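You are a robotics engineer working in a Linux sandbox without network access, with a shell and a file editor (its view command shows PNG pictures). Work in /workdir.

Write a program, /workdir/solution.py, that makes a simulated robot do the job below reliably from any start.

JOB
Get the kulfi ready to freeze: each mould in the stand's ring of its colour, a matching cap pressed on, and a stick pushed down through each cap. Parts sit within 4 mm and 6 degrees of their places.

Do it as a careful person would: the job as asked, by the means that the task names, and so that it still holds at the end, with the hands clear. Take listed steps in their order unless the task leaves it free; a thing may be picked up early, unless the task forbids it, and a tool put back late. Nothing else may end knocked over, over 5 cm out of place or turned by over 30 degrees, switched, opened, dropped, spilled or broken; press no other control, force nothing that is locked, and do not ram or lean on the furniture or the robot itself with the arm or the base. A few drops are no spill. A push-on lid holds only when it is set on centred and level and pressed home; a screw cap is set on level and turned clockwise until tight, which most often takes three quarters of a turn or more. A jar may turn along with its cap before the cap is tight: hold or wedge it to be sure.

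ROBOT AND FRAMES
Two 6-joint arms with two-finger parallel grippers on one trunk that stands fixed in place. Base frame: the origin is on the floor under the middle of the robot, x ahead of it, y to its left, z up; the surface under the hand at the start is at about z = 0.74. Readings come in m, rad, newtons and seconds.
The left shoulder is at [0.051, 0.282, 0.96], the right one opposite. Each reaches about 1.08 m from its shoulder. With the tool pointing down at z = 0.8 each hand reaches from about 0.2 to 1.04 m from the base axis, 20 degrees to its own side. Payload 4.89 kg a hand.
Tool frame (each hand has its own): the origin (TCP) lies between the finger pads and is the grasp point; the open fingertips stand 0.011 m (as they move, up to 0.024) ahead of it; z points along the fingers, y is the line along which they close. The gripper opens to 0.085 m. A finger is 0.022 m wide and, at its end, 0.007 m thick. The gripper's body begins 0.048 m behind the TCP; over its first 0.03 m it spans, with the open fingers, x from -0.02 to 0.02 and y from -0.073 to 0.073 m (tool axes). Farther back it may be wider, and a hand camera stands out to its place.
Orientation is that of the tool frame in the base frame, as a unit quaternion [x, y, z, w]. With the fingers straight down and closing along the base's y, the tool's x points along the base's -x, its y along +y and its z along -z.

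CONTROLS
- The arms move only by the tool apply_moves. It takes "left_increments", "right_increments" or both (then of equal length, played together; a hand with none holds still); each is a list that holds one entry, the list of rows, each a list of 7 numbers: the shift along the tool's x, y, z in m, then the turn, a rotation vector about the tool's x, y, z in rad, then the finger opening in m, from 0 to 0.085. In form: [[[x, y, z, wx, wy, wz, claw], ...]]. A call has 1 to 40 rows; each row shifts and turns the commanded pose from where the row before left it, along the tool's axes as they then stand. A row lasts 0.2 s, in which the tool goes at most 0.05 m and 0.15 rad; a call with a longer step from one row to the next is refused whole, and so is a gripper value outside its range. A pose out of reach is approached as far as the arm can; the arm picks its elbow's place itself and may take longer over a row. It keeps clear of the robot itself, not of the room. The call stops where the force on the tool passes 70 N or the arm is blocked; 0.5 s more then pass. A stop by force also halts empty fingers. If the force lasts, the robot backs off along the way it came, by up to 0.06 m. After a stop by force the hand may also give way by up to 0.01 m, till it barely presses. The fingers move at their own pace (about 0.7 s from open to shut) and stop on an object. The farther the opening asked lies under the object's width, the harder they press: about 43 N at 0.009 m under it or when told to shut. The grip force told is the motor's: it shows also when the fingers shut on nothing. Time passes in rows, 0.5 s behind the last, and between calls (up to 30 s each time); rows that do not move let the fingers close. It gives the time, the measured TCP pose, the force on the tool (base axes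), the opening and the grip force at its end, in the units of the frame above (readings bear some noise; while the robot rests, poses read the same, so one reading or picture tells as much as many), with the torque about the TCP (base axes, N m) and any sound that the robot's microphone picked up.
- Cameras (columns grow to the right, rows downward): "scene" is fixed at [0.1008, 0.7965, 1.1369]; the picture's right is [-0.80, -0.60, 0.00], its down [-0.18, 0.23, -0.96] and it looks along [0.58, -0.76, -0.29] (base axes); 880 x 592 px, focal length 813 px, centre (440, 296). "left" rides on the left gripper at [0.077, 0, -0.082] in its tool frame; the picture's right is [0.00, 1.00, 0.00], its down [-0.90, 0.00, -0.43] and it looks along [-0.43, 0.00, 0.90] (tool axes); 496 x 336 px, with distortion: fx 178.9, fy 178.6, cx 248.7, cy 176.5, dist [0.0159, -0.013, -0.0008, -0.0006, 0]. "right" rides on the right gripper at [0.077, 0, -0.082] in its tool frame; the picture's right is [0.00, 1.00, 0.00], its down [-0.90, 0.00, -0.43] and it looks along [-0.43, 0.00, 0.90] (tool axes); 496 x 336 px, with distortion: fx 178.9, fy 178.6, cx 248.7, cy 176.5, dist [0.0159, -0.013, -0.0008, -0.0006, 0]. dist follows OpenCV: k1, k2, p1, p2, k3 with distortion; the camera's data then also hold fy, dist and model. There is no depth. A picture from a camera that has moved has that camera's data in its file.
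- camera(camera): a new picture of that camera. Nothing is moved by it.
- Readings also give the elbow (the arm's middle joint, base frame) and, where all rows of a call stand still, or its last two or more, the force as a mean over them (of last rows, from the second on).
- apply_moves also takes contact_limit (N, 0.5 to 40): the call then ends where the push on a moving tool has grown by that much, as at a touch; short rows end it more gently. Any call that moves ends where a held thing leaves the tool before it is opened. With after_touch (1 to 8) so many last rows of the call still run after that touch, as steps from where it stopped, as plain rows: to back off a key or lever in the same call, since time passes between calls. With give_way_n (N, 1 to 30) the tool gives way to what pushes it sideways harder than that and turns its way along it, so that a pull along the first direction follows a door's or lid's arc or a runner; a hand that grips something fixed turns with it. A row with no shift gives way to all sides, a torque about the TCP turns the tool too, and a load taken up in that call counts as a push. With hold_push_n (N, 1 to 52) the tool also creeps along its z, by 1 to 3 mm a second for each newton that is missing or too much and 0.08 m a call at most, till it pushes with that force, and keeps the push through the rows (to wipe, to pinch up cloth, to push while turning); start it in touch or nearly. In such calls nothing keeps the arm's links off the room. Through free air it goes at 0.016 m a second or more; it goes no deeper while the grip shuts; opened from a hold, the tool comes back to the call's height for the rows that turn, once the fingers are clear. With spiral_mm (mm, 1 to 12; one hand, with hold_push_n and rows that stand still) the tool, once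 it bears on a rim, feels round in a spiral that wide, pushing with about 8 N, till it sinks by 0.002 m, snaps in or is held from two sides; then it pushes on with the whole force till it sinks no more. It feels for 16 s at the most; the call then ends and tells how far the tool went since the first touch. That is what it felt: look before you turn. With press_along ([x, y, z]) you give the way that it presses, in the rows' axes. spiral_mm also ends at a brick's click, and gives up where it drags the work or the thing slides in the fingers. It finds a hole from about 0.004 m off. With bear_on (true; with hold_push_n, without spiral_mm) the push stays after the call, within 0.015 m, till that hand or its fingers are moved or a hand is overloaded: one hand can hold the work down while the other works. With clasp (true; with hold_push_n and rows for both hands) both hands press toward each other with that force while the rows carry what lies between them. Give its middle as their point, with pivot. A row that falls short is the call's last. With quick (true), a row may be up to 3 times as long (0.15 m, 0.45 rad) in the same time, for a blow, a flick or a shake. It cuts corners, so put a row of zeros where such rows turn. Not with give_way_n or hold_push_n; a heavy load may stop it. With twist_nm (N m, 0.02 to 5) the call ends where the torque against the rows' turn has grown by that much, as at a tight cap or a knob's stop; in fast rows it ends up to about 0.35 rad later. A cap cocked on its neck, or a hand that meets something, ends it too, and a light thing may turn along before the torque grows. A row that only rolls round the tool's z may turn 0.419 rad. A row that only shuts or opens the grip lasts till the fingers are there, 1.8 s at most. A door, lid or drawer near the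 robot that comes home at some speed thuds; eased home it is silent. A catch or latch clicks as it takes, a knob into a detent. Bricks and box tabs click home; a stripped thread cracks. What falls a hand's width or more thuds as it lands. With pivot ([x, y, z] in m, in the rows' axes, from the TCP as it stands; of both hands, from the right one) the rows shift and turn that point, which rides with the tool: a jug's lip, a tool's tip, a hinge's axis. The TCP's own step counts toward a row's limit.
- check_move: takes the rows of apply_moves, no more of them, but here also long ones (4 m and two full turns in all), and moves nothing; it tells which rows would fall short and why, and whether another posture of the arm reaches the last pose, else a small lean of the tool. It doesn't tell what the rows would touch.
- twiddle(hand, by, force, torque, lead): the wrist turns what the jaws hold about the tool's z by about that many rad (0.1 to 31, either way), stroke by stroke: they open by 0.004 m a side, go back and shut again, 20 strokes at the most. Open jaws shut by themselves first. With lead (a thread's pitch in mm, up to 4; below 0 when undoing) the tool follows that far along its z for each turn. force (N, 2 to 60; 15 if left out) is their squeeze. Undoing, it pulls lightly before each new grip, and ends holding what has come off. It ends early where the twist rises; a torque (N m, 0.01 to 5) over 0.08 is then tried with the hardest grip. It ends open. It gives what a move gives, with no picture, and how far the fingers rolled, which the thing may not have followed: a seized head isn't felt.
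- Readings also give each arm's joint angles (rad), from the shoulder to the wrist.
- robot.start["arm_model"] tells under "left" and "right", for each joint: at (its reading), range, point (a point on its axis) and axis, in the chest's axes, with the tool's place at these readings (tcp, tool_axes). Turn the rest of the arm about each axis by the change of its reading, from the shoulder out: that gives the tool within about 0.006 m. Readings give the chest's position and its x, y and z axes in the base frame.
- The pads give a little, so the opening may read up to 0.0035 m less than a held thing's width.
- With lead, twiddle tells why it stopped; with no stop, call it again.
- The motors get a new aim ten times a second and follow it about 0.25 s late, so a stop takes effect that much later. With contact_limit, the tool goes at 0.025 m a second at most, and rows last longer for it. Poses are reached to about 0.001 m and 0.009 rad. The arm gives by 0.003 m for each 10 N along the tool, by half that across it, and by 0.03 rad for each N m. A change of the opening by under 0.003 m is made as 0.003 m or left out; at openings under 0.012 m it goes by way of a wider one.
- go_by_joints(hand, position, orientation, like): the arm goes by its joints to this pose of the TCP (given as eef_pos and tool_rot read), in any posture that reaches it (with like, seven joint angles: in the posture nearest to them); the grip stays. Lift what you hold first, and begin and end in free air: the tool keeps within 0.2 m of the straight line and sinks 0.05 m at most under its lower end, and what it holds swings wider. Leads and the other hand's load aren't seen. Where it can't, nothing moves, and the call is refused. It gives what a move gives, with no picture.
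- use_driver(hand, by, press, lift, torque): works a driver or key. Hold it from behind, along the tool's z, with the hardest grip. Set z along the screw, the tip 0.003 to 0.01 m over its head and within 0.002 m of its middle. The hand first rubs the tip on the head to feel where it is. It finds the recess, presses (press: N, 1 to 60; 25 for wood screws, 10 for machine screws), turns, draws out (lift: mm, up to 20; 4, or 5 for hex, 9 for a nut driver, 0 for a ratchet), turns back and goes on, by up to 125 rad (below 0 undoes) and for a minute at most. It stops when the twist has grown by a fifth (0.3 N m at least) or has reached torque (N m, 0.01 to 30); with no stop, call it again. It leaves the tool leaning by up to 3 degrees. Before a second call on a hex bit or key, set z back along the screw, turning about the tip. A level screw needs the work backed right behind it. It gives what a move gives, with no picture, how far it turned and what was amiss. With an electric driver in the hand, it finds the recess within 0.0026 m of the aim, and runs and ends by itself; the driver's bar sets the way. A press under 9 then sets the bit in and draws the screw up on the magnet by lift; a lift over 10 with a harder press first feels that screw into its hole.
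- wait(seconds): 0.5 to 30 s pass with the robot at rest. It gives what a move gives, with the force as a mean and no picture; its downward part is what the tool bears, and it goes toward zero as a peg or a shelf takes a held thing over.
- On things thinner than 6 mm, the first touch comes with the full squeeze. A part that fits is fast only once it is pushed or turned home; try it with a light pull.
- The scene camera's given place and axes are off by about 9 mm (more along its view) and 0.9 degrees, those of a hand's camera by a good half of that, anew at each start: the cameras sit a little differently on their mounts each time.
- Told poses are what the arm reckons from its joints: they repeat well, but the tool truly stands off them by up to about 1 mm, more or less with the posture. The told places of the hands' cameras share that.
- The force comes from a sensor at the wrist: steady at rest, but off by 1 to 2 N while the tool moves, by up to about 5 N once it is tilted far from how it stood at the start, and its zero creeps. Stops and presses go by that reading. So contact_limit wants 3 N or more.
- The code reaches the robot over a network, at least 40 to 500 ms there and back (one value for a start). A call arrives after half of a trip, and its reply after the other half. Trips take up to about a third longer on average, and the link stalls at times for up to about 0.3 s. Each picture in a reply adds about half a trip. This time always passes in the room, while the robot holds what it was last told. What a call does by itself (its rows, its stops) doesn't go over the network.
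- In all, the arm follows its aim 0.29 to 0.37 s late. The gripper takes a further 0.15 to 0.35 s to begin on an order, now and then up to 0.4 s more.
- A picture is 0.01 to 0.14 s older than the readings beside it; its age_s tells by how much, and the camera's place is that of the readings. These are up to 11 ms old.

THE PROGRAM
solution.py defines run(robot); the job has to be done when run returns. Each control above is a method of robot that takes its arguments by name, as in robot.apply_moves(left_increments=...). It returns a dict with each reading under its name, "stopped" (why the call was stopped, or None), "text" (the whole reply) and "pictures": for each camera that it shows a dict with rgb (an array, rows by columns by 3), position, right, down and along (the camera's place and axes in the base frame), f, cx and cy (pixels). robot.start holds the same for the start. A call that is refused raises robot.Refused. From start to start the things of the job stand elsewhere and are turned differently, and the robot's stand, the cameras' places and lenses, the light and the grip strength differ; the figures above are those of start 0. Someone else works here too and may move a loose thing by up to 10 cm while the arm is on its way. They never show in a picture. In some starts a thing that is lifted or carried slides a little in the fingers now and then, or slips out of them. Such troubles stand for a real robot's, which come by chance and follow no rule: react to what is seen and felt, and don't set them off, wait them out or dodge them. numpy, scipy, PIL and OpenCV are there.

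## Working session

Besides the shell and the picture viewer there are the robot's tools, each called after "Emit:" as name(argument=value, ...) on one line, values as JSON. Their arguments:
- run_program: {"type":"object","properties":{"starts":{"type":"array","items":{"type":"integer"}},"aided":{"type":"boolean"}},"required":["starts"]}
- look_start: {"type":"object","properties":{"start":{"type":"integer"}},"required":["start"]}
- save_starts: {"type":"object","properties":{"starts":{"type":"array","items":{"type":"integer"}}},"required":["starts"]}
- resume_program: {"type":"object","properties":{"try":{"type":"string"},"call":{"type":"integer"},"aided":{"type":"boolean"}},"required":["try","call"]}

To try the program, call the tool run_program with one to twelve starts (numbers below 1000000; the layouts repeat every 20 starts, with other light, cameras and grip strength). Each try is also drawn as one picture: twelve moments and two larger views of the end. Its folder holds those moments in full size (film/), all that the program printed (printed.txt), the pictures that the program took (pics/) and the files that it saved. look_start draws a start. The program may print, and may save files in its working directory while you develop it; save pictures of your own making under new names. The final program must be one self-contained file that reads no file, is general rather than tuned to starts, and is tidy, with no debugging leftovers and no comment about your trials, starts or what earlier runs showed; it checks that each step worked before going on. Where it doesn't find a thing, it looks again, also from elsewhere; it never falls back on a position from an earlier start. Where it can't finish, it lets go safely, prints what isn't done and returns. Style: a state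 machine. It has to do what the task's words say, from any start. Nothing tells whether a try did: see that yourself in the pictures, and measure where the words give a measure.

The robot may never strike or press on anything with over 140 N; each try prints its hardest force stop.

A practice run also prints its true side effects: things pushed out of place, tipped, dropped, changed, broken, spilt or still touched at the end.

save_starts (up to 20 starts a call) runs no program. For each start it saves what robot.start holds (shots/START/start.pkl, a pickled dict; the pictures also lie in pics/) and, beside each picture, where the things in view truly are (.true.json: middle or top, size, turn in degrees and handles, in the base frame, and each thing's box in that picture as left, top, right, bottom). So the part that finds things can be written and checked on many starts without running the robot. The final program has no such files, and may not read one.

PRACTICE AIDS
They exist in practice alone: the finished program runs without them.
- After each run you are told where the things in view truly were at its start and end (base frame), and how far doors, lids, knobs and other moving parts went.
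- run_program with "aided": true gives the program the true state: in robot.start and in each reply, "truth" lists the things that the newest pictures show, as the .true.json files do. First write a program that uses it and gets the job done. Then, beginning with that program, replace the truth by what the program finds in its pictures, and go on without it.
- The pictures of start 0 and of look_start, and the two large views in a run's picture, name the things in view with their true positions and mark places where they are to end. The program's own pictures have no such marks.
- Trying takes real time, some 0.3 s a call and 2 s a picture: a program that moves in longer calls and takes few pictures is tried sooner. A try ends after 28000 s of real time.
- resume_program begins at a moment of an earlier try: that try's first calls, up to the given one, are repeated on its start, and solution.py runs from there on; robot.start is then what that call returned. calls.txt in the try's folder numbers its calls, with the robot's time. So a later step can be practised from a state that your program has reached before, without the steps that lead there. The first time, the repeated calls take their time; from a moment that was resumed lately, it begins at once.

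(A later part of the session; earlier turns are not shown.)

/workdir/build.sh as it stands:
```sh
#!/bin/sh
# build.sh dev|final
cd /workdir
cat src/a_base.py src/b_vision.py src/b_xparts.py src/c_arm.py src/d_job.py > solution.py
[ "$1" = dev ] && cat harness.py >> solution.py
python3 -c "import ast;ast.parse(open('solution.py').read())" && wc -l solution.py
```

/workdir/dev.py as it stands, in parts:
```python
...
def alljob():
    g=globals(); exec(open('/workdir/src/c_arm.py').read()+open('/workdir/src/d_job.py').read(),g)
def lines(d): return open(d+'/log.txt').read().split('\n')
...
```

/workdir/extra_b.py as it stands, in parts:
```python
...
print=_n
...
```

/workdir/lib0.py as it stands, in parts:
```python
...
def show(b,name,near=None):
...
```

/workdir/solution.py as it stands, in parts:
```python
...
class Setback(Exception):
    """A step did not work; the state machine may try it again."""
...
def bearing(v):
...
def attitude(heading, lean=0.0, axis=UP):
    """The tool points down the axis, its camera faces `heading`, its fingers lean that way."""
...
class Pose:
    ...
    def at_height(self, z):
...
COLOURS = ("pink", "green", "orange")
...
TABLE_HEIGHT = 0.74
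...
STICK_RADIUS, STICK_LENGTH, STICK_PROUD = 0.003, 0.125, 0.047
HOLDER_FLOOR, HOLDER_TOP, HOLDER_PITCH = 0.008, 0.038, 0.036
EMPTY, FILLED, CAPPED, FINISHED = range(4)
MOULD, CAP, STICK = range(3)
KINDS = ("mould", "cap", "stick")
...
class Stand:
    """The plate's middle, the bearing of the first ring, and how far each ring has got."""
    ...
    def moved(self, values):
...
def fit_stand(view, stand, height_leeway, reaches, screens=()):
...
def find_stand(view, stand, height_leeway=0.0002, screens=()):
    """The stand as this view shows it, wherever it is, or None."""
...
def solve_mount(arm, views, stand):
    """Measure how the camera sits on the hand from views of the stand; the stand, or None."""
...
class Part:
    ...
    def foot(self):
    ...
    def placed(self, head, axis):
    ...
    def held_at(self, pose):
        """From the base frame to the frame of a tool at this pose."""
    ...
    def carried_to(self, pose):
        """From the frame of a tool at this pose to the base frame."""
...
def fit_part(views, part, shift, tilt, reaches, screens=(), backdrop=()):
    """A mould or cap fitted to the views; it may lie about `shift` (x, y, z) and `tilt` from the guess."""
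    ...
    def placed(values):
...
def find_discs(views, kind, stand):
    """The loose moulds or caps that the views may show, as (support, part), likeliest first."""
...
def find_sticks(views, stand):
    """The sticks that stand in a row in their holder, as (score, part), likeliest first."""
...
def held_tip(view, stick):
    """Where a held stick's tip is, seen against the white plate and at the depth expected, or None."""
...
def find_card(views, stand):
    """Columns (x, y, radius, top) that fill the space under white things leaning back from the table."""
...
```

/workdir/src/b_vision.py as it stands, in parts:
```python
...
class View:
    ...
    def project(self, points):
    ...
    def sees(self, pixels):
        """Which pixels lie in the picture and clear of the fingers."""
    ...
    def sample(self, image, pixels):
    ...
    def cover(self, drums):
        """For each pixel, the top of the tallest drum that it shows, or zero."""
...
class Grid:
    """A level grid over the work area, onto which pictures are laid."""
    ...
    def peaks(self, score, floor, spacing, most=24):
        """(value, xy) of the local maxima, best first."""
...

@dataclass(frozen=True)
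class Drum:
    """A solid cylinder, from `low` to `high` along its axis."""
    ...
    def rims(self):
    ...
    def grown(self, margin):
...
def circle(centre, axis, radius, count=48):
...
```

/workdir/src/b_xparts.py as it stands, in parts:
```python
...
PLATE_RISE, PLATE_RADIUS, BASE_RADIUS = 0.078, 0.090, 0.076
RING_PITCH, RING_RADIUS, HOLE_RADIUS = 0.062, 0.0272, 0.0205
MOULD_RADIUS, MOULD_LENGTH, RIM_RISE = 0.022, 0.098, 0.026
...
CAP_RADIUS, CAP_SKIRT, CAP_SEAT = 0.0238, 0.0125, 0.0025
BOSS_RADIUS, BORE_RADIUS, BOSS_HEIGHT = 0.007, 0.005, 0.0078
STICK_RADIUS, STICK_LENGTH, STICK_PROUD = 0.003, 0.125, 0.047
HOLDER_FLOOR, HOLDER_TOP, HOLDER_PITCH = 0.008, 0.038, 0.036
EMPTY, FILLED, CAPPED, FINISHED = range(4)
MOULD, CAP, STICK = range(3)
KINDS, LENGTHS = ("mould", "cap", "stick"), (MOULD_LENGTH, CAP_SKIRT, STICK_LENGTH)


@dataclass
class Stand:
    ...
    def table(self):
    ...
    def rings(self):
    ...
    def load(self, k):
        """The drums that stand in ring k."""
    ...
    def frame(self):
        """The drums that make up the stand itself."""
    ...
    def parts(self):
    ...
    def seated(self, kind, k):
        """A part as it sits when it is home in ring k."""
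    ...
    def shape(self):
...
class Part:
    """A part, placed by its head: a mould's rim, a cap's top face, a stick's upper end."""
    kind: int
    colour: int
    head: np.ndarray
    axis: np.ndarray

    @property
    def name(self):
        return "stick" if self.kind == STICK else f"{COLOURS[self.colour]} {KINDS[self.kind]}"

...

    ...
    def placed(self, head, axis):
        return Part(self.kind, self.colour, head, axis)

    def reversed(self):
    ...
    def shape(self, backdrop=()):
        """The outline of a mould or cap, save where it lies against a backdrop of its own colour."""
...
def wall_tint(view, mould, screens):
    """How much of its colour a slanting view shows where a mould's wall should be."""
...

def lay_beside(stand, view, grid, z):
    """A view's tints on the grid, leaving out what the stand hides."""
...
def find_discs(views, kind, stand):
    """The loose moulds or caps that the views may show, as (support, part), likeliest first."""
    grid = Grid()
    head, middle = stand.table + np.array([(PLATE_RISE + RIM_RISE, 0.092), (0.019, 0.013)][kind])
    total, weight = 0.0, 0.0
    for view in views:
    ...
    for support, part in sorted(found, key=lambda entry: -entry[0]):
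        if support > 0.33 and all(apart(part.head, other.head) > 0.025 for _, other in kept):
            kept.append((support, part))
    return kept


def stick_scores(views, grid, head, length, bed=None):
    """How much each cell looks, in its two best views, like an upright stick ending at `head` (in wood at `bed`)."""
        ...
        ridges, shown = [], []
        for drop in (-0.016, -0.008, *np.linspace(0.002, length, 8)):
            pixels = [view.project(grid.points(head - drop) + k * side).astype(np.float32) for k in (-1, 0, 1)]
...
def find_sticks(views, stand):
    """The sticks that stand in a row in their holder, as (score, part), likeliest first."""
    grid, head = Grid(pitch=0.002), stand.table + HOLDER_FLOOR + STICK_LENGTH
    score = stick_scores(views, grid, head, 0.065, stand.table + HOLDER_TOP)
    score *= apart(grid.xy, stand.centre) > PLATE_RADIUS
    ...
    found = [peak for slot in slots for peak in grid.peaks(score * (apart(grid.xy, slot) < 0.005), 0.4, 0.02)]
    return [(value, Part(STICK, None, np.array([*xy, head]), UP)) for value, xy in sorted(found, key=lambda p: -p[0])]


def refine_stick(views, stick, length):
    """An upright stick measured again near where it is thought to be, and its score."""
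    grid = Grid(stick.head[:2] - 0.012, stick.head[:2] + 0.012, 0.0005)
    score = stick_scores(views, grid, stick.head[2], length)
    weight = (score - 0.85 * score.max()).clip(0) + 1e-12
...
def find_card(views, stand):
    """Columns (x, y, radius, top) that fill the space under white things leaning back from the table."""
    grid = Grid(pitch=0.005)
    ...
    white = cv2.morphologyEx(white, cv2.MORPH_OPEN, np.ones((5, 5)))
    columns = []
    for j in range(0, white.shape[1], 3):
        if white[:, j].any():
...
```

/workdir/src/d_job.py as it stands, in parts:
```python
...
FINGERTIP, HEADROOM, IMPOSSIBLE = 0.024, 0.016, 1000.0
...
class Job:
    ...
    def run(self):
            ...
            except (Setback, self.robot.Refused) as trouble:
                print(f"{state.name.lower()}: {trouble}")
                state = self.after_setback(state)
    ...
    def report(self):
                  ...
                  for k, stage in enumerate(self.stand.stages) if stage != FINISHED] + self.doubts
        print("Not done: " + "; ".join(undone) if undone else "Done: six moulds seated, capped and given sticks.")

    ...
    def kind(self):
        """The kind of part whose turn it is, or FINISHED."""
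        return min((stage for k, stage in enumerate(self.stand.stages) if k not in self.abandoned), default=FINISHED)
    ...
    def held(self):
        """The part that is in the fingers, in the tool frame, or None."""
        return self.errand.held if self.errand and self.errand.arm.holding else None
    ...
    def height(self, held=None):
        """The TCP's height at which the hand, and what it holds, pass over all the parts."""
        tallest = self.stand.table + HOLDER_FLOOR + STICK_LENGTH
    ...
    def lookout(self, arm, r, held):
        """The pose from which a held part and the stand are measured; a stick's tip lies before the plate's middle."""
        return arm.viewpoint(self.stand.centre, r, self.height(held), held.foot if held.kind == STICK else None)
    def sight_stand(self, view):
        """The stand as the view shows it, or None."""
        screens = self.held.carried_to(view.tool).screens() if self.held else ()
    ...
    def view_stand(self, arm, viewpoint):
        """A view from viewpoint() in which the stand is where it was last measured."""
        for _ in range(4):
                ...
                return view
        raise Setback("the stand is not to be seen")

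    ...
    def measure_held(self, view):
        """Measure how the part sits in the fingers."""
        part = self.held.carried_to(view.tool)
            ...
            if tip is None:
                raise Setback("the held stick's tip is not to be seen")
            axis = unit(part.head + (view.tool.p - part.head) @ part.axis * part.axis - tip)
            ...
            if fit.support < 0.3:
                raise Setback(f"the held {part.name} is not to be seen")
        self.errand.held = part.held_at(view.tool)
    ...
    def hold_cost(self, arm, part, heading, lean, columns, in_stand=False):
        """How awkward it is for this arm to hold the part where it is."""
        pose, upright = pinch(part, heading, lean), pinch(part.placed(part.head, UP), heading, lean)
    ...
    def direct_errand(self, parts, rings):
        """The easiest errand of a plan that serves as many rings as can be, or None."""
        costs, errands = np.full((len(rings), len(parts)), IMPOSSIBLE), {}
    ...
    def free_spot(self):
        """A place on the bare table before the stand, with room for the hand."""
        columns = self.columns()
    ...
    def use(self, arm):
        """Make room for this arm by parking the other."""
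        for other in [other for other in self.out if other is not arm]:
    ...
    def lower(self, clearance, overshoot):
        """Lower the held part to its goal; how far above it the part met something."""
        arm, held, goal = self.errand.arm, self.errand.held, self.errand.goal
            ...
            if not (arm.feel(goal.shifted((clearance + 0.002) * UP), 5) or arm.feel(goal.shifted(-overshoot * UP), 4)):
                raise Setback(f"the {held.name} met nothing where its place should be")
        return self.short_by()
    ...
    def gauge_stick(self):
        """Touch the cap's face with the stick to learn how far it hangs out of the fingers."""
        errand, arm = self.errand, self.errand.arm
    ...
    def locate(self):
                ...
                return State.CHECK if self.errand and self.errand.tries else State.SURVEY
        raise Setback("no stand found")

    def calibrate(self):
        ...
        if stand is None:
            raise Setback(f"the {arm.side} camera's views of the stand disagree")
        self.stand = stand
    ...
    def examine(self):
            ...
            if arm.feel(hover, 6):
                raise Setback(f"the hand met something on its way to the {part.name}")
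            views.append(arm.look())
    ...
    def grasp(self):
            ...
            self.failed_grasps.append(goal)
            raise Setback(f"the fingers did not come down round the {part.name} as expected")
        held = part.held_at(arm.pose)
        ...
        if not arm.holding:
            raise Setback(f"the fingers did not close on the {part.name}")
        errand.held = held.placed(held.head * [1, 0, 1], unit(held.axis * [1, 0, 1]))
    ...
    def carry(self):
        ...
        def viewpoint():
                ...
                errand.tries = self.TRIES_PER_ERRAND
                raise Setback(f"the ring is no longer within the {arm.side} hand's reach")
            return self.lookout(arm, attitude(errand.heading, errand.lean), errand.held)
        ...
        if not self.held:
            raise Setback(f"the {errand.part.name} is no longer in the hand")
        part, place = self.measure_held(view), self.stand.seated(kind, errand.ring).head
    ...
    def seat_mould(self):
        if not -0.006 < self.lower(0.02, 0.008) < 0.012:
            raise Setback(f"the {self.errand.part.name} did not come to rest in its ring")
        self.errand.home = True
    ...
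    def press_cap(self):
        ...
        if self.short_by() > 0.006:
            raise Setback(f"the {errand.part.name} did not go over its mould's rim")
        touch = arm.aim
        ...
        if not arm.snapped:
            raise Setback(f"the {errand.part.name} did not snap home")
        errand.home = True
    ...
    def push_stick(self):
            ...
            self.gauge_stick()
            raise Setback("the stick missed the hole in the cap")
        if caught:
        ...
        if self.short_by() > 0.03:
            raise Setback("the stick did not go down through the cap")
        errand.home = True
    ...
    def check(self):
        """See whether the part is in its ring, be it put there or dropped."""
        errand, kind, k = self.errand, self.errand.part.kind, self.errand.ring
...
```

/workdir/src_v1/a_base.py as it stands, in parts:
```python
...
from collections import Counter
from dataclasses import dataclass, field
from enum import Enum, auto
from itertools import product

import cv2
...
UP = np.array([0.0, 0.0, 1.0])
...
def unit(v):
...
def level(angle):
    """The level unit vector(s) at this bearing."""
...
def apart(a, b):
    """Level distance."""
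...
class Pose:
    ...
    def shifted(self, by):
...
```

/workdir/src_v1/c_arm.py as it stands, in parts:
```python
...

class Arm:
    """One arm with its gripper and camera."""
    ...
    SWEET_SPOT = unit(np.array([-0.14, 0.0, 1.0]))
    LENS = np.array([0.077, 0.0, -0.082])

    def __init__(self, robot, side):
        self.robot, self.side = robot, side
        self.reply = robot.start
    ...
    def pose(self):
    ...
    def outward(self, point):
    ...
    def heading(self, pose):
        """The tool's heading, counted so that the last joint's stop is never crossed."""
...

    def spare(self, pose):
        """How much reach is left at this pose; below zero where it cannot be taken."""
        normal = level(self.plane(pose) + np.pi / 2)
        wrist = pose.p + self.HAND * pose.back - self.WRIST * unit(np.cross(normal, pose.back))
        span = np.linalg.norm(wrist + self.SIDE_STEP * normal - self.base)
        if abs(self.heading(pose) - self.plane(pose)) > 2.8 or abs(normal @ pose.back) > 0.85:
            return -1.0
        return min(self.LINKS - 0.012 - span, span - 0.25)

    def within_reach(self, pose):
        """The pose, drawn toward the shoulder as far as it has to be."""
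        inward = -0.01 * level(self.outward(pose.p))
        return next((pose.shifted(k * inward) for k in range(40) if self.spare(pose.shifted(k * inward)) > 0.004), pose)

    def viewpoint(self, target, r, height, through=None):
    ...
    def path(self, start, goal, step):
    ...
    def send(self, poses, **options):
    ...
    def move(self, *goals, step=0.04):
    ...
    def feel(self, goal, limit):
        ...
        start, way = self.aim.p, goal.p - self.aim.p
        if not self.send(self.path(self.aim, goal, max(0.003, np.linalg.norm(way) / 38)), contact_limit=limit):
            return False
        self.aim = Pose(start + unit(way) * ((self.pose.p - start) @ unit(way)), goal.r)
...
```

```bash
cd /workdir && rm -rf src_v2 && cp -r src src_v2 && python3 - <<'E'
import re
def sub(f,a,b,n=1):
    s=open(f).read(); assert s.count(a)>=1,(f,a); open(f,'w').write(s.replace(a,b) if n==0 else s.replace(a,b,n))
sub('src/a_base.py','from dataclasses import dataclass, field\nfrom enum import Enum, auto\nfrom itertools import product\n',
 'from dataclasses import dataclass, field, replace\nfrom enum import Enum, auto\nfrom itertools import product\nfrom typing import NamedTuple\n')
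sub('src/b_vision.py','@dataclass(frozen=True)\nclass Drum:','class Drum(NamedTuple):')
f='src/b_xparts.py'
sub(f,'''    head: np.ndarray
    axis: np.ndarray

    @property
    def name''','''    head: np.ndarray
    axis: np.ndarray
    fallen: bool = False

    @property
    def name''')
sub(f,'return Part(self.kind, self.colour, head, axis)','return replace(self, head=head, axis=axis)')
sub(f,'''KINDS, LENGTHS = ("mould", "cap", "stick"), (MOULD_LENGTH, CAP_SKIRT, STICK_LENGTH)
''','''KINDS, LENGTHS = ("mould", "cap", "stick"), (MOULD_LENGTH, CAP_SKIRT, STICK_LENGTH)
USUAL_HEIGHTS = (PLATE_RISE + RIM_RISE, 0.019, HOLDER_FLOOR + STICK_LENGTH)
''')
sub(f,'''    head, middle = stand.table + np.array([(PLATE_RISE + RIM_RISE, 0.092), (0.019, 0.013)][kind])
''','''    head = stand.table + USUAL_HEIGHTS[kind]
    middle = head - (0.012, 0.006)[kind]
''')
sub(f,'stand.table + HOLDER_FLOOR + STICK_LENGTH','stand.table + USUAL_HEIGHTS[STICK]')
sub(f,'''def lay_beside(''','''def shaft_cover(view, cap):
    """How fully something that rises from a cap's bore hides the cap's colour in a slanting view."""
    mouth = cap.head + BOSS_HEIGHT * UP
    lanes = np.outer(np.linspace(-0.002, 0.002, 5), unit(np.cross(UP, mouth - view.place)))
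    pixels = view.project(mouth + np.linspace(0.003, 0.009, 7)[:, None, None] * UP + lanes)
    return (1 - view.sample(view.tints, pixels)[..., cap.colour]).mean(0).max() * view.sees(pixels).all()


def lay_beside(''')
sub(f,'''    """The loose moulds or caps that the views may show, as (support, part), likeliest first."""''','''    """The upright moulds or caps that the views may show beside the stand, likeliest first."""''')
sub(f,'''        if support > 0.33 and all(apart(part.head, other.head) > 0.025 for _, other in kept):
            kept.append((support, part))
    return kept
''','''        if support > 0.33 and all(apart(part.head, other.head) > 0.025 for other in kept):
            kept.append(part)
    return kept


def find_lodgers(views, stand):
    """The moulds that stand in rings which are thought to be empty."""
    found = []
    for k, colour in product(range(6), range(3)):
        mould = replace(stand.seated(MOULD, k), colour=colour)
        screens = [drum for j in range(6) for drum in stand.load(j)]
        tints = [wall_tint(view, mould, screens) for view in views if view.sees(view.project(mould.solids()[0].rims())).all()]
        if stand.stages[k] == EMPTY and min(tints, default=0) > 0.7:
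            found.append(mould)
    return found
''')
sub(f,'''their holder, as (score, part), likeliest first."""''','''their holder, likeliest first."""''')
sub(f,'''return [(value, Part(STICK, None, np.array([*xy, head]), UP)) for value, xy in sorted''','''return [Part(STICK, None, np.array([*xy, head]), UP) for _, xy in sorted''')
sub(f,'''def refine_stick(views, stick, length):''','''def refine_stick(views, stick):''')
sub(f,'''score = stick_scores(views, grid, stick.head[2], length)''','''score = stick_scores(views, grid, stick.head[2])''')
sub(f,'''def stick_scores(views, grid, head, length, bed=None):''','''def stick_scores(views, grid, head, bed=None):''')
sub(f,'np.linspace(0.002, length, 8)','np.linspace(0.002, 0.065, 8)')
sub(f,'stick_scores(views, grid, head, 0.065, stand.table','stick_scores(views, grid, head, stand.table')
s=open(f).read()
i=s.index('    columns = []\n    for j in range(0, white.shape[1], 3):')
s=s[:i]+'''    feet = [grid.xy[white[:, j].argmax(), j] for j in range(0, white.shape[1], 3) if white[:, j].any()]
    return [Drum(np.array([x + 0.012, y, stand.table]), unit(np.array([0.45, 0.0, 1.0])), 0.014, 0, 0.28) for x, y in feet]
'''
s=s.replace('"""Columns (x, y, radius, top) that fill the space under white things leaning back from the table."""','"""Drums that cover the white things which lean back from the table behind the parts."""')
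open(f,'w').write(s)

f='src/c_arm.py'
sub(f,'''    def spare(self, pose):
        """How much reach is left at this pose; below zero where it cannot be taken."""
        normal = level(self.plane(pose) + np.pi / 2)
        wrist = pose.p + self.HAND * pose.back - self.WRIST * unit(np.cross(normal, pose.back))
        span = np.linalg.norm(wrist + self.SIDE_STEP * normal - self.base)
        if abs(self.heading(pose) - self.plane(pose)) > 2.8 or abs(normal @ pose.back) > 0.85:
            return -1.0
        return min(self.LINKS - 0.012 - span, span - 0.25)

    def within_reach(self, pose):
        """The pose, drawn toward the shoulder as far as it has to be."""
        inward = -0.01 * level(self.outward(pose.p))
        return next((pose.shifted(k * inward) for k in range(40) if self.spare(pose.shifted(k * inward)) > 0.004), pose)
''','''    def wrist(self, pose):
        """The places of the wrist's three joints, from the hand inward."""
        normal, last = level(self.plane(pose) + np.pi / 2), pose.p + self.HAND * pose.back
        middle = last - self.WRIST * unit(np.cross(normal, pose.back))
        return np.array([last, middle, middle + self.SIDE_STEP * normal])

    def spare(self, pose):
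        """How much reach is left at this pose; below zero where it cannot be taken."""
        plane, span = self.plane(pose), np.linalg.norm(self.wrist(pose)[-1] - self.base)
        if abs(self.heading(pose) - plane) > 2.8 or abs(level(plane + np.pi / 2) @ pose.back) > 0.85:
            return -1.0
        return min(self.LINKS - 0.012 - span, span - 0.25)

    def spheres(self, pose, opening):
        """The middles and the radii of spheres that cover the gripper, its camera and the wrist."""
        half = opening / 2
        tip = FINGERTIP - 7.2 * half ** 2
        finger = np.array([[0.006, half + 0.004, tip - 0.006, 0.006], [-0.006, half + 0.004, tip - 0.006, 0.006],
                           [0, half + 0.008, tip - 0.024, 0.012], [0, half + 0.014, tip - 0.044, 0.015],
                           [0, 0.036 + 0.45 * half, -0.056, 0.02]])
        hand = np.concatenate([finger, finger * [1, -1, 1, 1], self.BODY])
        return np.concatenate([pose.outer(hand[:, :3]), self.wrist(pose)]), np.append(hand[:, 3], [0.06] * 3)
''')
sub(f,'''    LENS = np.array([0.077, 0.0, -0.082])
''','''    LENS = np.array([0.077, 0.0, -0.082])
    BODY = ((0, 0, -0.075, 0.03), (0, 0, -0.115, 0.045), (0, 0, -0.175, 0.045), (-0.05, 0, -0.095, 0.023),
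            (0.05, 0, -0.11, 0.025), (0.082, 0, -0.095, 0.028))
''')
sub(f,'''class Arm:''','''FINGERTIP = 0.024


class Arm:''')
sub('build.sh','src/b_xparts.py','src/b_xparts.py src/b_ystrays.py')
E
cat > src/b_ystrays.py <<'E'


# ------------------------------------------------------------------ parts that have fallen

def evolve(rate, middles, axes, shift, turn, rounds=16, brood=120):
    """The best (rating, middle, axis) bred from these poses, with steps that shrink from `shift` and `turn`."""
    dice = np.random.default_rng(0)
    for scale in np.geomspace(1, 0.06, rounds):
        best = np.argsort(-rate(middles, axes))[:brood // 8]
        parents = np.concatenate([best, dice.choice(best, brood)])
        noise = dice.normal(size=(2, len(parents), 3)) * scale * (np.arange(len(parents)) >= len(best))[:, None]
        middles, axes = middles[parents] + shift * noise[0], unit(axes[parents] + turn * noise[1])
    return float(rate(middles[:1], axes[:1])[0]), middles[0], axes[0]


def directions(count):
    """Unit vectors spread evenly over the sphere, from below to above."""
    height = np.linspace(-1, 1, count)
    return level(2.39996 * np.arange(count)) * np.sqrt(1 - height ** 2)[:, None] + np.outer(height, UP)


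class Hunt:
    """A search of some views for one kind of part, lying any way, among the stand and the known parts."""

    def __init__(self, views, kind, colour, stand, parts):
        self.views, self.kind, self.colour, self.stand = views, kind, colour, stand
        solids = [drum.grown(0.001) for drum in stand.frame() + [d for part in parts for d in part.solids()]]
        self.tops = [np.where(view.clear, view.cover(solids), np.float32(9)) for view in views]

    def visible(self, index, pixels, heights):
        return cv2.remap(self.tops[index], pixels, None, cv2.INTER_NEAREST, borderValue=9) < heights + 0.002

    def volume(self, grid, heights):
        """The mean of the views' clues at each height and cell."""
        total, count = np.zeros((2, len(heights), *grid.xy.shape[:2]), np.float32)
        for index, view in enumerate(self.views):
            clues = self.clues(index)
            for layer, z in enumerate(heights):
                pixels = view.project(grid.points(z)).astype(np.float32)
                seen = self.visible(index, pixels, z)
                total[layer] += seen * cv2.remap(clues, pixels, None, cv2.INTER_LINEAR)
                count[layer] += seen
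        return total / (count + 1.5)

    def find(self, low, high):
        """The distinct (rating, part) between two corners of the table, best first; one is a full match."""
        found = []
        for rating, middle, axis in sorted(self.fits(low, high), key=lambda fit: -fit[0]):
            if all(np.linalg.norm(middle - part.middle) > 0.04 for _, part in found):
                found.append((rating, Part(self.kind, self.colour, middle + axis * LENGTHS[self.kind] / 2, axis, True)))
        return found


class DiscHunt(Hunt):
    """Finds a mould or a cap by how well its silhouette fills the patches of its colour."""
    LEAD, PROOF = 0.08, 0.25
    PROFILES = ((0.049, 0.022), (0.024, 0.0235), (-0.049, 0.008)), ((0.0063, CAP_RADIUS), (-0.0063, CAP_RADIUS))

    def __init__(self, views, kind, colour, stand, parts):
        super().__init__(views, kind, colour, stand, parts)
        alike = [drum for part in parts if part.colour == colour for drum in part.screens()]
        alike += [Drum(ring, UP, RING_RADIUS + 0.002, -0.004, 0) for ring in stand.rings()[colour::3]]
        self.tints = [np.clip(2 * view.tints[..., colour], 0, 1) for view in views]
        self.fresh = [tint * (view.cover(alike) == 0) * view.clear for view, tint in zip(views, self.tints)]

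    def clues(self, index):
        return cv2.GaussianBlur(self.fresh[index], (0, 0), 3)

    def rate(self, gains, middles, axes):
        across = unit(np.cross(axes, [0.48, 0.64, 0.6]))
        turns = level(np.arange(14) * np.pi / 7)
        spokes = turns[:, :1] * across[:, None] + turns[:, 1:2] * np.cross(axes, across)[:, None]
        points = np.concatenate([(middles + h * axes)[:, None] + r * spokes for h, r in self.PROFILES[self.kind]], 1)
        rating = np.zeros(len(axes))
        for view, gain, corner in gains:
            for k, pixels in enumerate(np.round((view.project(points) - corner) * 8).astype(np.int32)):
                inside = cv2.fillConvexPoly(np.zeros(gain.shape, np.uint8), cv2.convexHull(pixels), 1, shift=3)
                rating[k] += cv2.mean(gain, inside)[0] * cv2.countNonZero(inside) / len(gains)
        return rating - 20 * (self.stand.table - 0.002 - points[..., 2].min(1)).clip(0)

    def fit(self, middle):
        gains, (span, area) = [], ((0.11, 0.0027), (0.065, 0.0018))[self.kind]
        for index, view in enumerate(self.views):
            scale, pixel = view.focal[0] / ((middle - view.place) @ view.axes[:, 2]), view.project(middle)
            if view.sees(pixel):
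                corner = np.maximum(pixel - span * scale, 0).astype(int)
                window = tuple(slice(low, int(mid + span * scale)) for low, mid in zip(corner[::-1], pixel[::-1]))
                open_to_view = self.tops[index][window] < middle[2] + 0.01
                gain = self.fresh[index][window] - (1 - self.tints[index][window]) * open_to_view
                gains.append((view, (gain / (area * scale ** 2)).astype(np.float32), corner))
        return evolve(lambda *poses: self.rate(gains, *poses), np.tile(middle, (200, 1)), directions(200),
                      0.2 * LENGTHS[self.kind] + 0.003, 0.35)

    def fits(self, low, high):
        grid, heights = Grid(low, high, 0.005), self.stand.table + np.arange(0.012, 0.125, 0.008)
        volume = self.volume(grid, heights)
        return [self.fit(np.array([*xy, heights[volume[:, apart(grid.xy, xy) == 0].argmax()]]))
                for _, xy in grid.peaks(volume.max(0), 0.25, 0.04, 4)]


def ridge(left, middle, right):
    """How much the colours across a line look like a stick before anything else, from 0 to 1."""
    contrast = np.sqrt(((middle - left) * (middle - right)).mean(-1).clip(0))
    r, g, b = np.moveaxis(middle, -1, 0)
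    straw = np.minimum.reduce([(r - g) / 0.06, (0.4 - r + g) / 0.1, (g - b - 0.6 * (r - g)) / 0.05, (g + 0.55) / 0.25])
    return straw.clip(0, 1) * contrast / (contrast + 0.1)


class StickHunt(Hunt):
    """Finds a stick by the ridge that it draws in each view and that the hunt `before` did not show."""
    LEAD, PROOF = 0.12, 0.3
    ALONG = (np.arange(40) - 19.5) * STICK_LENGTH / 32

    def __init__(self, views, stand, parts, before=None):
        super().__init__(views, STICK, None, stand, parts)
        self.before = before

    def clues(self, index):
        shade, best = self.views[index].shade, 0.0
        for way in level(np.arange(12) * np.pi / 12)[:, :2]:
            brush = cv2.line(np.zeros((11, 11), np.float32), *np.round(5 + np.outer([-5, 5], way)).astype(int).tolist(), 1)
            middle = cv2.filter2D(shade, -1, brush / brush.sum())
            side = np.round(4.2 * way * [1, -1]).astype(int)
            best = np.maximum(best, ridge(np.roll(middle, side, (0, 1)), middle, np.roll(middle, -side, (0, 1))))
        return best.astype(np.float32)

    def ridges(self, middles, axes):
        """For ten stretches of each line, the end ones beyond the stick: the views' ridges summed, and their number."""
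        points, total, count = middles[:, None] + self.ALONG[:, None] * axes[:, None], 0.0, 0.0
        for index, view in enumerate(self.views):
            pixels = view.project(points)
            way = pixels[:, -1:] - pixels[:, :1]
            radius = STICK_RADIUS * view.focal[0] / np.linalg.norm(points - view.place, axis=-1, keepdims=True)
            lines = [(pixels + offset * unit(way)[..., ::-1] * [1, -1]).astype(np.float32)
                     for offset in (-radius - 2.5, -0.8 * radius, 0, 0.8 * radius, radius + 2.5)]
            seen = self.visible(index, lines[2], points[..., 2]).reshape(-1, 10, 4).mean(2) > 0.7
            seen &= np.linalg.norm(way, axis=-1) > 16
            if seen.any():
                left, *inner, right = (cv2.remap(view.shade, line, None, cv2.INTER_LINEAR).reshape(-1, 10, 4, 3).mean(2)
                                       for line in lines)
                marks = ridge(left, np.array(inner), right)
                total = total + seen * (0.7 * marks.max(0) + 0.3 * marks[1])
            count = count + seen
        return total, count

    def rate(self, middles, axes):
        total, count = self.ridges(middles, axes)
        old, old_count = self.before.ridges(middles, axes)
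        marks = (total - count * np.maximum(0.1, old / (old_count + 0.5))) / (count + 1.5)
        lowest = middles[:, 2] - abs(axes[:, 2]) * STICK_LENGTH / 2 - self.stand.table
        afloat = (10 * (lowest - 0.014)).clip(0, 0.25) * (apart(middles, self.stand.centre) > PLATE_RADIUS + 0.03)
        return 2 * marks[:, 1:-1].mean(1) - 0.6 * marks[:, [0, -1]].max(1).clip(0) - 20 * (0.002 - lowest).clip(0) - afloat

    def fits(self, low, high):
        grid, heights, axes = Grid(low, high), self.stand.table + np.arange(0.003, 0.12, 0.004), directions(1600)[800:]
        volume = self.volume(grid, heights) - self.before.volume(grid, heights)
        origin, pitch = np.array([heights[0], *low]), np.array([0.004, grid.pitch, grid.pitch])
        seeds, fits = [], []
        for _, xy in grid.peaks(volume.max(0), 0.05, 0.02, 100):
            point = np.array([*xy, heights[volume[:, apart(grid.xy, xy) == 0].argmax()]])
            line = point + np.linspace(-0.05, 0.05, 25)[:, None, None] * axes
            marks = map_coordinates(volume, np.moveaxis((line[..., [2, 0, 1]] - origin) / pitch, -1, 0), order=1).mean(0)
            seeds.append((marks.max(), point, axes[marks.argmax()]))
        for _, point, axis in sorted(seeds, key=lambda seed: -seed[0]):
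            if len(fits) < 12 and sum(np.linalg.norm(point - fit[1]) < 0.06 for fit in fits) < 4:
                middles = point + np.outer(np.linspace(-0.05, 0.05, 41), axis)
                fits.append(evolve(self.rate, middles, np.tile(axis, (41, 1)), 0.005, 0.08))
        return fits


def bore_shade(views, cap):
    """How much darker the views are at the mouth of a cap's bore than around it."""
    shades = []
    for view in views:
        mouth = cap.head + (BOSS_HEIGHT if (view.place - cap.head) @ cap.axis > 0 else -CAP_SEAT) * cap.axis
        inner, outer = (view.project(circle(mouth, cap.axis, radius, 12)) for radius in (0.002, 0.0075))
        if view.sees(outer).all():
            shades.append(np.percentile(view.sample(view.shade, outer).mean(-1), 30) - view.sample(view.shade, inner).mean())
    return np.mean(shades or [0.0])
E
python3 -c "import scipy,sys;print(scipy.__version__,sys.version)"
```

```text
1.16.1 3.13.15 (main, Aug  5 2026, 12:25:43) [GCC 15.3.0]
```

```bash
cd /workdir && rm src/d_job.py && cat > src/d_plan.py <<'E'


# ------------------------------------------------------------------ how to hold a part

@dataclass(frozen=True)
class Hold:
    """A way to pinch a part."""
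    lean: float           # of the fingers, against the part's axis
    depth: float          # of the pinched point, below the part's head
    pad: tuple            # where that point lies between the fingers: tool x and z
    wide: float           # the opening for coming and going
    shut: float
    final: bool = True    # whether the part can go into the stand like this
    probe: float = 0.0    # how far the fingertips feel on for something to rest on
    slack: float = 0.005  # how far short of their place they may come to rest

    @property
    def aslant(self):
        return abs(self.lean) > 0.7

    def pose(self, part, heading):
        r = attitude(heading, self.lean, part.axis)
        return Pose(part.head - self.depth * part.axis - r.apply([self.pad[0], 0.0, self.pad[1]]), r)

    def approach(self, part, heading):
        """The three poses by which the fingers come round the part."""
        pose = self.pose(part, heading)
        if not self.aslant:
            return pose.shifted(0.03 * part.axis), pose.shifted(0.03 * part.axis), pose
        near = pose.shifted(0.014 * unit(pose.back - (pose.back @ part.axis) * part.axis))
        return near.shifted(0.035 * pose.back), near, pose


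def corner_hold(lean, depth):
    """A lying stick is pinched by the fingertips' lowest corners, just above what it lies on."""
    pad = np.sign(lean) * (0.0022 * np.cos(lean) - 0.011), FINGERTIP - 0.0022 * abs(np.sin(lean))
    return Hold(lean, depth, pad, 0.016, 0.0, 0 < lean < 1 and depth < 0.02, 0.007, 0.011)


SLANTS = (0.75, -0.75, 1.15, -1.15, 1.57, -1.57, 2.0, -2.0, 2.35, -2.35)
UPRIGHT_HOLDS = (
    [Hold(lean, 0.010, (0, 0.012), 0.058, 0.038) for lean in (0.0, 0.17, 0.35)],
    [Hold(lean, -0.011 * np.tan(lean), (0, FINGERTIP), 0.028, 0.004, lean == 0, 0.007) for lean in (0.0, 0.15, 0.3)],
    [Hold(lean, 0.015, (0, 0.005), 0.020, 0.0) for lean in (0.0, 0.2, 0.4, 0.6)])
FALLEN_HOLDS = (
    [Hold(lean, 0.008, (0, 0.012), 0.060, 0.038, 0 <= lean < 1) for lean in (0.0, 0.4, 0.6, 0.85, *SLANTS)]
    + [Hold(lean, 0.050, (0, 0.014), 0.046, 0.026, False) for lean in SLANTS[2:]],
    [replace(hold, final=False) for hold in UPRIGHT_HOLDS[CAP]]
    + [Hold(lean, 0.006, (0, 0.016), 0.062, 0.042, False) for lean in (0.0, 0.4, -0.4, *SLANTS)],
    UPRIGHT_HOLDS[STICK] + [corner_hold(lean, depth) for lean in SLANTS[:6] for depth in (0.01, 0.03, 0.05, 0.075, 0.1)])
RESTING_TILTS = np.radians([78, 96]), np.radians([0, 90]), np.radians([90])
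HEADROOM, IMPOSSIBLE = 0.016, 1000.0


@dataclass
class Errand:
    """One part on its way to a ring, or else to a free spot from which it can be taken on."""
    arm: Arm
    part: Part
    hold: Hold
    heading: float
    ring: int
    relay: bool = False
    held: Part = None
    goal: Pose = None
    tries: int = 0
    home: bool = False

    def aim_at(self, place, heading):
        """Set the goal at which the held part has this place."""
        r = attitude(heading, self.hold.lean, place.axis)
        r = r * Rotation.from_rotvec(np.cross(self.held.axis, r.inv().apply(place.axis)))
        self.goal = Pose(place.head - r.apply(self.held.head), r)


# ------------------------------------------------------------------ what is known of the scene

class Obstacles:
    """Drums on a table, which the hand has to keep clear of."""

    def __init__(self, drums, table):
        self.origin, self.axis, self.radius, self.low, self.high = map(np.array, zip(*drums))
        self.table = table

    def distance(self, points):
        offset = points[..., None, :] - self.origin
        along = (offset * self.axis).sum(-1)
        beside = np.sqrt(((offset ** 2).sum(-1) - along ** 2).clip(0)) - self.radius
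        return np.hypot(beside.clip(0), np.maximum(self.low - along, along - self.high).clip(0)).min(-1)

    def room(self, middles, radii):
        return np.minimum(self.distance(middles), middles[..., 2] - self.table) - radii


class Scene:
    """The stand, the loose parts and the furniture around them."""
    BEDS = {MOULD: (0.047, PLATE_RISE), STICK: (0.022, HOLDER_TOP)}

    def __init__(self):
        self.stand = Stand(np.array([0.0, 0.0, TABLE_HEIGHT + PLATE_RISE]), 0.5)
        self.loose, self.card, self.beds = [], [], {kind: [] for kind in self.BEDS}
        self.phantoms, self.failed_grasps = [], []
        self.reference = StickHunt([], self.stand, [])

    def others(self, part):
        return [other for other in self.loose if part is None or np.linalg.norm(other.middle - part.middle) > 0.002]

    def lack(self, kind, colour):
        """How many such parts are still needed and not accounted for."""
        stages = self.stand.stages if colour is None else self.stand.stages[colour::3]
        return sum(stage <= kind for stage in stages) - sum((part.kind, part.colour) == (kind, colour) for part in self.loose)

    def take_stock(self, views, first_kind):
        """List the parts that stand upright, and the rack and the holder that they stand in."""
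        found = find_lodgers(views, self.stand) + find_sticks(views, self.stand)
        found += [part for kind in range(first_kind, STICK) for part in find_discs(views, kind, self.stand)]
        self.loose = []
        for part in found:
            doubted = any(part.kind == old.kind and apart(part.head, old.head) < 0.015 for old in self.phantoms)
            self.loose += [part] * (self.lack(part.kind, part.colour) > 0 and not doubted)
        for kind, (radius, top) in self.BEDS.items():
            feet = [np.array([*part.head[:2], self.stand.table]) for part in self.loose if part.kind == kind]
            if sum(all(apart(foot, drum.origin) > 0.01 for drum in self.beds[kind]) for foot in feet) > 1:
                self.beds[kind] = [Drum(foot, UP, radius, 0, top) for foot in feet]
        if self.lack(STICK, None) == 0:
            self.reference = self.hunt(views, STICK, None)

    def hunt(self, views, kind, colour):
        known = self.stand.parts() + self.loose
        if kind == STICK:
            return StickHunt(views, self.stand, known, self.reference if self.lack(STICK, None) else None)
        return DiscHunt(views, kind, colour, self.stand, known)

    def enter(self, part):
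        """List a part that was hunted for; it counts as fallen unless it stands as parts do at the start."""
        part = part.reversed() if part.kind == STICK and part.axis[2] < 0 else part
        usual = self.stand.table + USUAL_HEIGHTS[part.kind]
        if part.tilt < 0.2 and abs(part.head[2] - usual) < 0.01:
            part = part if part.kind == CAP else part.placed(np.array([*part.head[:2], usual]), UP)
            part = replace(part, fallen=False)
        self.loose.append(part)

    def obstacles(self, without=None):
        drums = [drum for part in self.stand.parts() + self.others(without) for drum in part.solids()]
        return Obstacles(drums + self.stand.frame() + self.beds[MOULD] + self.beds[STICK] + self.card, self.stand.table)

    def height(self, held=None):
        """The TCP's height at which the hand, and what it holds, pass over all the parts."""
        tallest = self.stand.table + USUAL_HEIGHTS[STICK]
        if FINISHED in self.stand.stages:
            tallest = self.stand.seated(STICK, 0).head[2]
        return tallest + HEADROOM + max([0.03, *np.linalg.norm([held.head, held.foot] if held else [[0]], axis=1)])

    def lookout(self, arm, r, held):
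        """The pose from which a held part and the stand are measured; a stick's tip lies before the plate's middle."""
        return arm.viewpoint(self.stand.centre, r, self.height(held), held.foot if held.kind == STICK else None)

    def free_spot(self, part):
        """A place on the bare table before the stand, with room for the hand."""
        obstacles = self.obstacles(part)
        spots = [np.array([max(self.stand.centre[0] - back, 0.38), y, self.stand.table])
                 for back in (0.21, 0.26) for y in (0.05, -0.05, 0.15, -0.15)]
        return max(spots, key=lambda spot: min(obstacles.distance(spot), 0.11))

    def way_out(self, part):
        """The level shift that draws a part out from under the plate."""
        rims = np.concatenate([drum.rims() for drum in part.solids()])
        under = rims[rims[:, 2] < self.stand.centre[2] - 0.005]
        shifts = np.outer(np.arange(0, 0.15, 0.005), level(bearing(part.middle - self.stand.centre)))
        return next((s for s in shifts if (apart(under + s, self.stand.centre) > PLATE_RADIUS + 0.008).all()), shifts[-1])


# ------------------------------------------------------------------ planning

class Planner:
    """Chooses which hand takes which part, and how."""

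    def __init__(self, scene, arms):
        self.scene, self.arms = scene, arms

    def cost(self, arm, part, hold, heading, obstacles, in_stand=False, leeway=0.0):
        """How awkward it is for this arm to hold the part where it is."""
        scene, (far, near, pose) = self.scene, hold.approach(part, heading)
        failures = sum(np.linalg.norm(pose.p - old.p) < 0.012 and (old.r.inv() * pose.r).magnitude() < 0.4
                       for old in scene.failed_grasps)
        if pose.back[2] < 0.53 or (part.fallen and failures > 1):
            return IMPOSSIBLE
        held = part.held_at(pose)
        visits = [pose, pose.at_height(scene.height(held))] + [scene.lookout(arm, pose.r, held)] * in_stand
        spare = min(arm.spare(visit) for visit in visits)
        if spare < -leeway:
            return IMPOSSIBLE
        shifts = [np.zeros(3)]
        if part.fallen:
            shifts = [0.005 * unit(near.p - pose.p), near.p - pose.p, *(far.p - pose.p + np.outer(np.arange(7) * 0.02, UP))]
        middles, radii = arm.spheres(pose, hold.wide)
        room = obstacles.room(middles + np.array(shifts)[:, None], radii).min(0)
        if room.min() < 0.001:
            return IMPOSSIBLE
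        cost = ((1 - room / 0.022).clip(0) ** 2).sum() + max(0, 1 - spare / 0.04) ** 2 + np.arccos(min(pose.back[2], 1))
        cost += 0.1 * (arm.heading(pose) - arm.outward(pose.p)) ** 2 + max(0, (0.26 - middles[:, 0].min()) / 0.06) ** 2
        in_line = [abs(np.sin(heading - scene.stand.angle - k * np.pi / 3)) < 0.25
                   for k, stage in enumerate(scene.stand.stages) if stage == FINISHED and in_stand and hold.lean > 0.1]
        return cost + 2 * (failures + any(in_line))

    def best_heading(self, arm, part, hold, obstacles, **options):
        """(cost, heading) of the best way round to use this hold."""
        headings = (bearing(part.axis) if part.tilt > 0.3 else arm.outward(part.head)) + np.radians(np.arange(-180, 180, 15))
        return min((self.cost(arm, part, hold, heading, obstacles, **options), heading) for heading in headings)

    def best_take(self, arm, part, hold):
        """(cost, heading, part) of the best way to take a part; either end of a fallen stick may serve as its head."""
        ends, obstacles = [part] + [part.reversed()] * (part.fallen and part.kind == STICK), self.scene.obstacles(part)
        return min(((*self.best_heading(arm, end, hold, obstacles), end) for end in ends), key=lambda take: take[0])

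    def best_put(self, arm, kind, k, hold, leeway=0.0):
        """(cost, heading) of the best way to put a part into ring k."""
        seated = self.scene.stand.seated(kind, k)
        return self.best_heading(arm, seated, hold, self.scene.obstacles(seated), in_stand=True, leeway=leeway)

    def best_rest(self, arm, part, hold):
        """(cost, heading, place) of the best way to lay a part down, reckoned a little above a free spot."""
        spot, obstacles, rests = self.scene.free_spot(part) + 0.006 * UP, self.scene.obstacles(part), []
        for tilt, side in product(RESTING_TILTS[part.kind], (1, -1)):
            axis = np.array([0.0, side * np.sin(tilt), np.cos(tilt)])
            place = Part(part.kind, part.colour, axis * LENGTHS[part.kind] / 2, axis, bool(tilt))
            place = place.placed(place.head + spot - min(drum.rims()[:, 2].min() for drum in place.solids()) * UP, axis)
            cost, heading = self.best_heading(arm, place, hold, obstacles)
            rests.append((cost + 6 * tilt * (part.kind == CAP), heading, place))
        return min(rests, key=lambda rest: rest[0])

    def direct_errand(self, parts, holds, rings, busy, setbacks):
        """The easiest errand of a plan that serves as many rings as can be, or None."""
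        costs, errands, kind = np.full((len(rings), len(parts)), IMPOSSIBLE), {}, parts[0].kind
        for arm, hold in product(self.arms, [hold for hold in holds if hold.final]):
            takes = [self.best_take(arm, part, hold) for part in parts]
            for i, k in enumerate(rings):
                put = self.best_put(arm, kind, k, hold)[0] + (arm not in busy)
                for j, (take, heading, part) in enumerate(takes):
                    if part.colour in (None, k % 3) and take + put < costs[i, j]:
                        costs[i, j], errands[i, j] = take + put, Errand(arm, part, hold, heading, k)
        pairs = [pair for pair in zip(*linear_sum_assignment(costs)) if pair in errands]
        return errands.get(min(pairs, key=lambda pair: costs[pair] + setbacks[kind, rings[pair[0]]], default=None))

    def relay_errand(self, parts, holds, rings):
        """An errand that brings a part to a free spot, where it can be taken better, or None."""
        best, errand = IMPOSSIBLE, None
        for part, arm, hold in product(parts, self.arms, holds):
            wanted = [k for k in rings if part.colour in (None, k % 3)]
            if wanted and (part.fallen or (part.kind == CAP and apart(part.head, self.scene.free_spot(part)) > 0.12)):
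                take, heading, end = self.best_take(arm, part, hold)
                if take < best and (cost := take + self.best_rest(arm, end, hold)[0]) < best:
                    best, errand = cost, Errand(arm, end, hold, heading, wanted[0], relay=True)
        return errand

    def next_errand(self, kind, rings, busy, setbacks):
        """What to do next: first the fallen parts, then those in a ring by chance, then the rest."""
        parts = [part for part in self.scene.loose if part.kind == kind]
        upright = [part for part in parts if not part.fallen]
        lodgers = [part for part in upright if apart(part.head, self.scene.stand.centre) < PLATE_RADIUS]
        for group, holds in (([part for part in parts if part.fallen], FALLEN_HOLDS[kind]),
                             (lodgers, UPRIGHT_HOLDS[kind]), (upright, UPRIGHT_HOLDS[kind])):
            errand = group and (self.direct_errand(group, holds, rings, busy, setbacks) or self.relay_errand(group, holds, rings))
            if errand:
                return errand
        return None
E
cat > src/e_job.py <<'E'


# ------------------------------------------------------------------ the job

class State(Enum):
    LOCATE = auto()
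    CALIBRATE = auto()
    SURVEY = auto()
    SEARCH = auto()
    STUDY = auto()
    CHOOSE = auto()
    EXAMINE = auto()
    GRASP = auto()
    CARRY = auto()
    SEAT_MOULD = auto()
    PRESS_CAP = auto()
    PUSH_STICK = auto()
    CHECK = auto()
    SET_DOWN = auto()
    RECOVER = auto()
    INSPECT = auto()
    PARK = auto()
    DONE = auto()


class Job:
    TRIES_PER_ERRAND, SETBACKS_PER_STEP, SETBACKS_IN_ALL, SURVEYS_IN_VAIN = 5, 16, 60, 3

    def __init__(self, robot):
        self.robot = robot
        self.arms = [Arm(robot, "left"), Arm(robot, "right")]
        self.uncalibrated, self.out = list(self.arms), list(self.arms)
        self.scene = Scene()
        self.planner = Planner(self.scene, self.arms)
        self.views, self.leads = [], []
        self.errand, self.surveyed, self.surveys = None, None, 0
        self.setbacks, self.abandoned = Counter(), set()

    def run(self):
        state = State.LOCATE
        while state is not State.DONE:
            try:
                state = getattr(self, state.name.lower())()
            except (Setback, self.robot.Refused) as trouble:
                print(f"{state.name.lower()}: {trouble}")
                state = self.after_setback(state)
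        self.report()

    def after_setback(self, state):
        self.setbacks[(self.errand.part.kind, self.errand.ring) if self.errand else None] += 1
        excess = sum(self.setbacks.values()) - self.SETBACKS_IN_ALL
        if excess > 15:
            return State.DONE
        if state is State.PARK or (excess > 0 and not self.held):
            return State.PARK
        return State.RECOVER

    def report(self):
        undone = [f"{COLOURS[k % 3]} ring {k + 1} has no {KINDS[stage]}"
                  for k, stage in enumerate(self.stand.stages) if stage != FINISHED]
        print("Not done: " + "; ".join(undone) if undone else "Done: six moulds seated, capped and given sticks.")

    @property
    def stand(self):
        return self.scene.stand

    @property
    def kind(self):
        """The kind of part whose turn it is, or FINISHED."""
        return min((stage for k, stage in enumerate(self.stand.stages) if k not in self.abandoned), default=FINISHED)

    @property
    def held(self):
        """The part that is in the fingers, in the tool frame, or None."""
        return self.errand.held if self.errand and self.errand.arm.holding else None

    def waiting(self):
        return [k for k, stage in enumerate(self.stand.stages) if stage == self.kind and k not in self.abandoned]

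    def missing(self):
        """The colours in which parts of the present kind are not accounted for."""
        return [colour for colour in ([None] if self.kind == STICK else range(3)) if self.scene.lack(self.kind, colour) > 0]

    # ---------------------------------------------------------- looking

    def use(self, arm):
        """Make room for this arm by parking the other."""
        for other in [other for other in self.out if other is not arm]:
            home = Pose(np.array([0.40, np.sign(other.base[1]) * 0.52, self.stand.table + 0.3]), attitude(0.0))
            other.travel(home, self.scene.height() + 0.02)
            self.out.remove(other)
        self.out = [arm] if arm else []
        return arm

    def arm_for(self, point):
        return min(self.arms, key=lambda arm: apart(arm.base, point) + 0.1 * (arm not in self.out))

    def look_from(self, arm, pose):
        """A view from this pose, drawn toward the shoulder until it is within reach and clear of everything."""
        obstacles, inward = self.scene.obstacles(), -0.01 * level(arm.outward(pose.p))
        for near in (pose.shifted(k * inward) for k in range(40)):
            if arm.spare(near) > 0.004 and obstacles.room(*arm.spheres(near, arm.opening)).min() > 0.006:
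                self.use(arm).travel(near, self.scene.height(self.held))
                return arm.look()
        raise Setback(f"a viewpoint is out of the {arm.side} hand's reach")

    def overview(self, arm, target, lean):
        return self.look_from(arm, arm.viewpoint(target, attitude(0.0, lean), self.stand.table + 0.29))

    def tour(self, stops):
        """Each arm's views of its side of the table; a stop gives x from the stand, which of two lanes, and the lean."""
        middle = self.stand.centre - PLATE_RISE * UP + 0.05 * min(self.surveys, 1) * level(2.1 * self.surveys)
        lanes = {"left": (0.04, 0.28), "right": (-0.17, -0.39)}
        return [self.overview(arm, middle + [x, lanes[arm.side][lane], 0], lean)
                for arm in sorted(self.arms, key=lambda arm: arm not in self.out) for x, lane, lean in stops]

    def sight_stand(self, view):
        """The stand as the view shows it, or None."""
        screens = self.held.carried_to(view.tool).screens() if self.held else ()
        found, fit = fit_stand(view, self.stand, 0.0002, (4, 3, 2), screens)
        return found if fit.support > 0.55 and fit.count > 100 else find_stand(view, self.stand, screens=screens)

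    def view_stand(self, arm, viewpoint):
        """A view from viewpoint() in which the stand is where it was last measured."""
        for _ in range(4):
            pose = viewpoint()
            view = self.look_from(arm, pose)
            found = self.sight_stand(view)
            steady = found and apart(found.rings(), self.stand.rings()).max() < 0.006
            found = found or self.sight_stand(self.look_from(arm, pose.shifted(0.12 * UP)))
            if not found:
                break
            self.scene.stand = found
            if steady:
                return view
        raise Setback("the stand is not to be seen")

    def measure_seated(self, view, kind, k, screens=()):
        """The part of this kind in ring k as the view shows it, or None."""
        nominal = self.stand.seated(kind, k)
        screens = [*screens, *(drum for j in range(6) if j != k for drum in self.stand.load(j))]
        if kind == MOULD:
            return nominal if wall_tint(view, nominal, screens) > 0.7 else None
        if kind == STICK:
            return nominal if shaft_cover(view, self.stand.seated(CAP, k)) > 0.6 else None
        backdrop = [Drum(self.stand.rings()[k], UP, RING_RADIUS + 0.001, -0.002, 0.001)]
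        cap, fit = fit_part([view], nominal, (0.002, 0.002, 0.0003), 0.02, (3, 2, 1.5), screens, backdrop)
        return cap if fit.support > 0.5 else None

    def sight_seated(self, arm, kind, k):
        """The part of this kind in ring k as seen aslant from one side or another, or None."""
        for turn in (0.5, -0.6):
            r = attitude(arm.outward(self.stand.centre) + turn, 0.35 if kind == STICK else 0.55)
            view = self.view_stand(arm, lambda: arm.viewpoint(self.stand.rings()[k], r, self.scene.height()))
            if part := self.measure_seated(view, kind, k):
                return part
        return None

    def measure_upright(self, views, old):
        """An upright loose part measured again near where it was seen, or None."""
        if old.kind == STICK:
            part, score = refine_stick(views, old)
            return part if score > 0.45 else None
        screens = self.stand.screens()[1:] + [drum for other in self.scene.loose for drum in other.drums()]
        screens += self.stand.screens()[:1] * (old.kind == CAP)
        shift, tilt = (((0.004, 0.004, 0.0002), 0.003), ((0.004, 0.004, 0.003), 0.15))[old.kind]
        part, fit = fit_part(views, old, shift, tilt, (6, 4, 3, 2, 1.5), screens)
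        last = fit_part(views[-1:], part, (0.0003,) * 3, 0.005, (1.5,), screens)[1]
        return part if min(fit.support, last.support) > 0.4 else None

    def measure_fallen_cap(self, views, cap, lead):
        """A cap that was hunted for, turned the right way round and fitted more closely."""
        screens = self.stand.frame() + [drum for part in self.stand.parts() + self.scene.loose for drum in part.drums()]
        sides = [fit_part(views, side, (0.003,) * 3, 0.15, (5, 4, 3, 2, 1.5), screens) for side in (cap, cap.reversed())]
        fitted, fit = max(sides, key=lambda side: bore_shade(views, side[0]) + side[1].support + 0.1 * side[0].axis @ lead.axis)
        return fitted if fit.support > 0.4 else max(cap, cap.reversed(), key=lambda side: side.axis @ fitted.axis)

    def measure_held(self, view):
        """Measure how the part sits in the fingers."""
        part = self.held.carried_to(view.tool)
        if part.kind == STICK:
            tip = held_tip(view, part)
            if tip is None:
                raise Setback("the held stick's tip is not to be seen")
            axis = unit(part.head - self.errand.hold.depth * part.axis - tip)
            part = part.placed(tip + STICK_LENGTH * axis, axis)
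        else:
            part, fit = fit_part([view], part, (0.003, 0.003, 0.001), 0.03, (6, 4, 2, 1.5))
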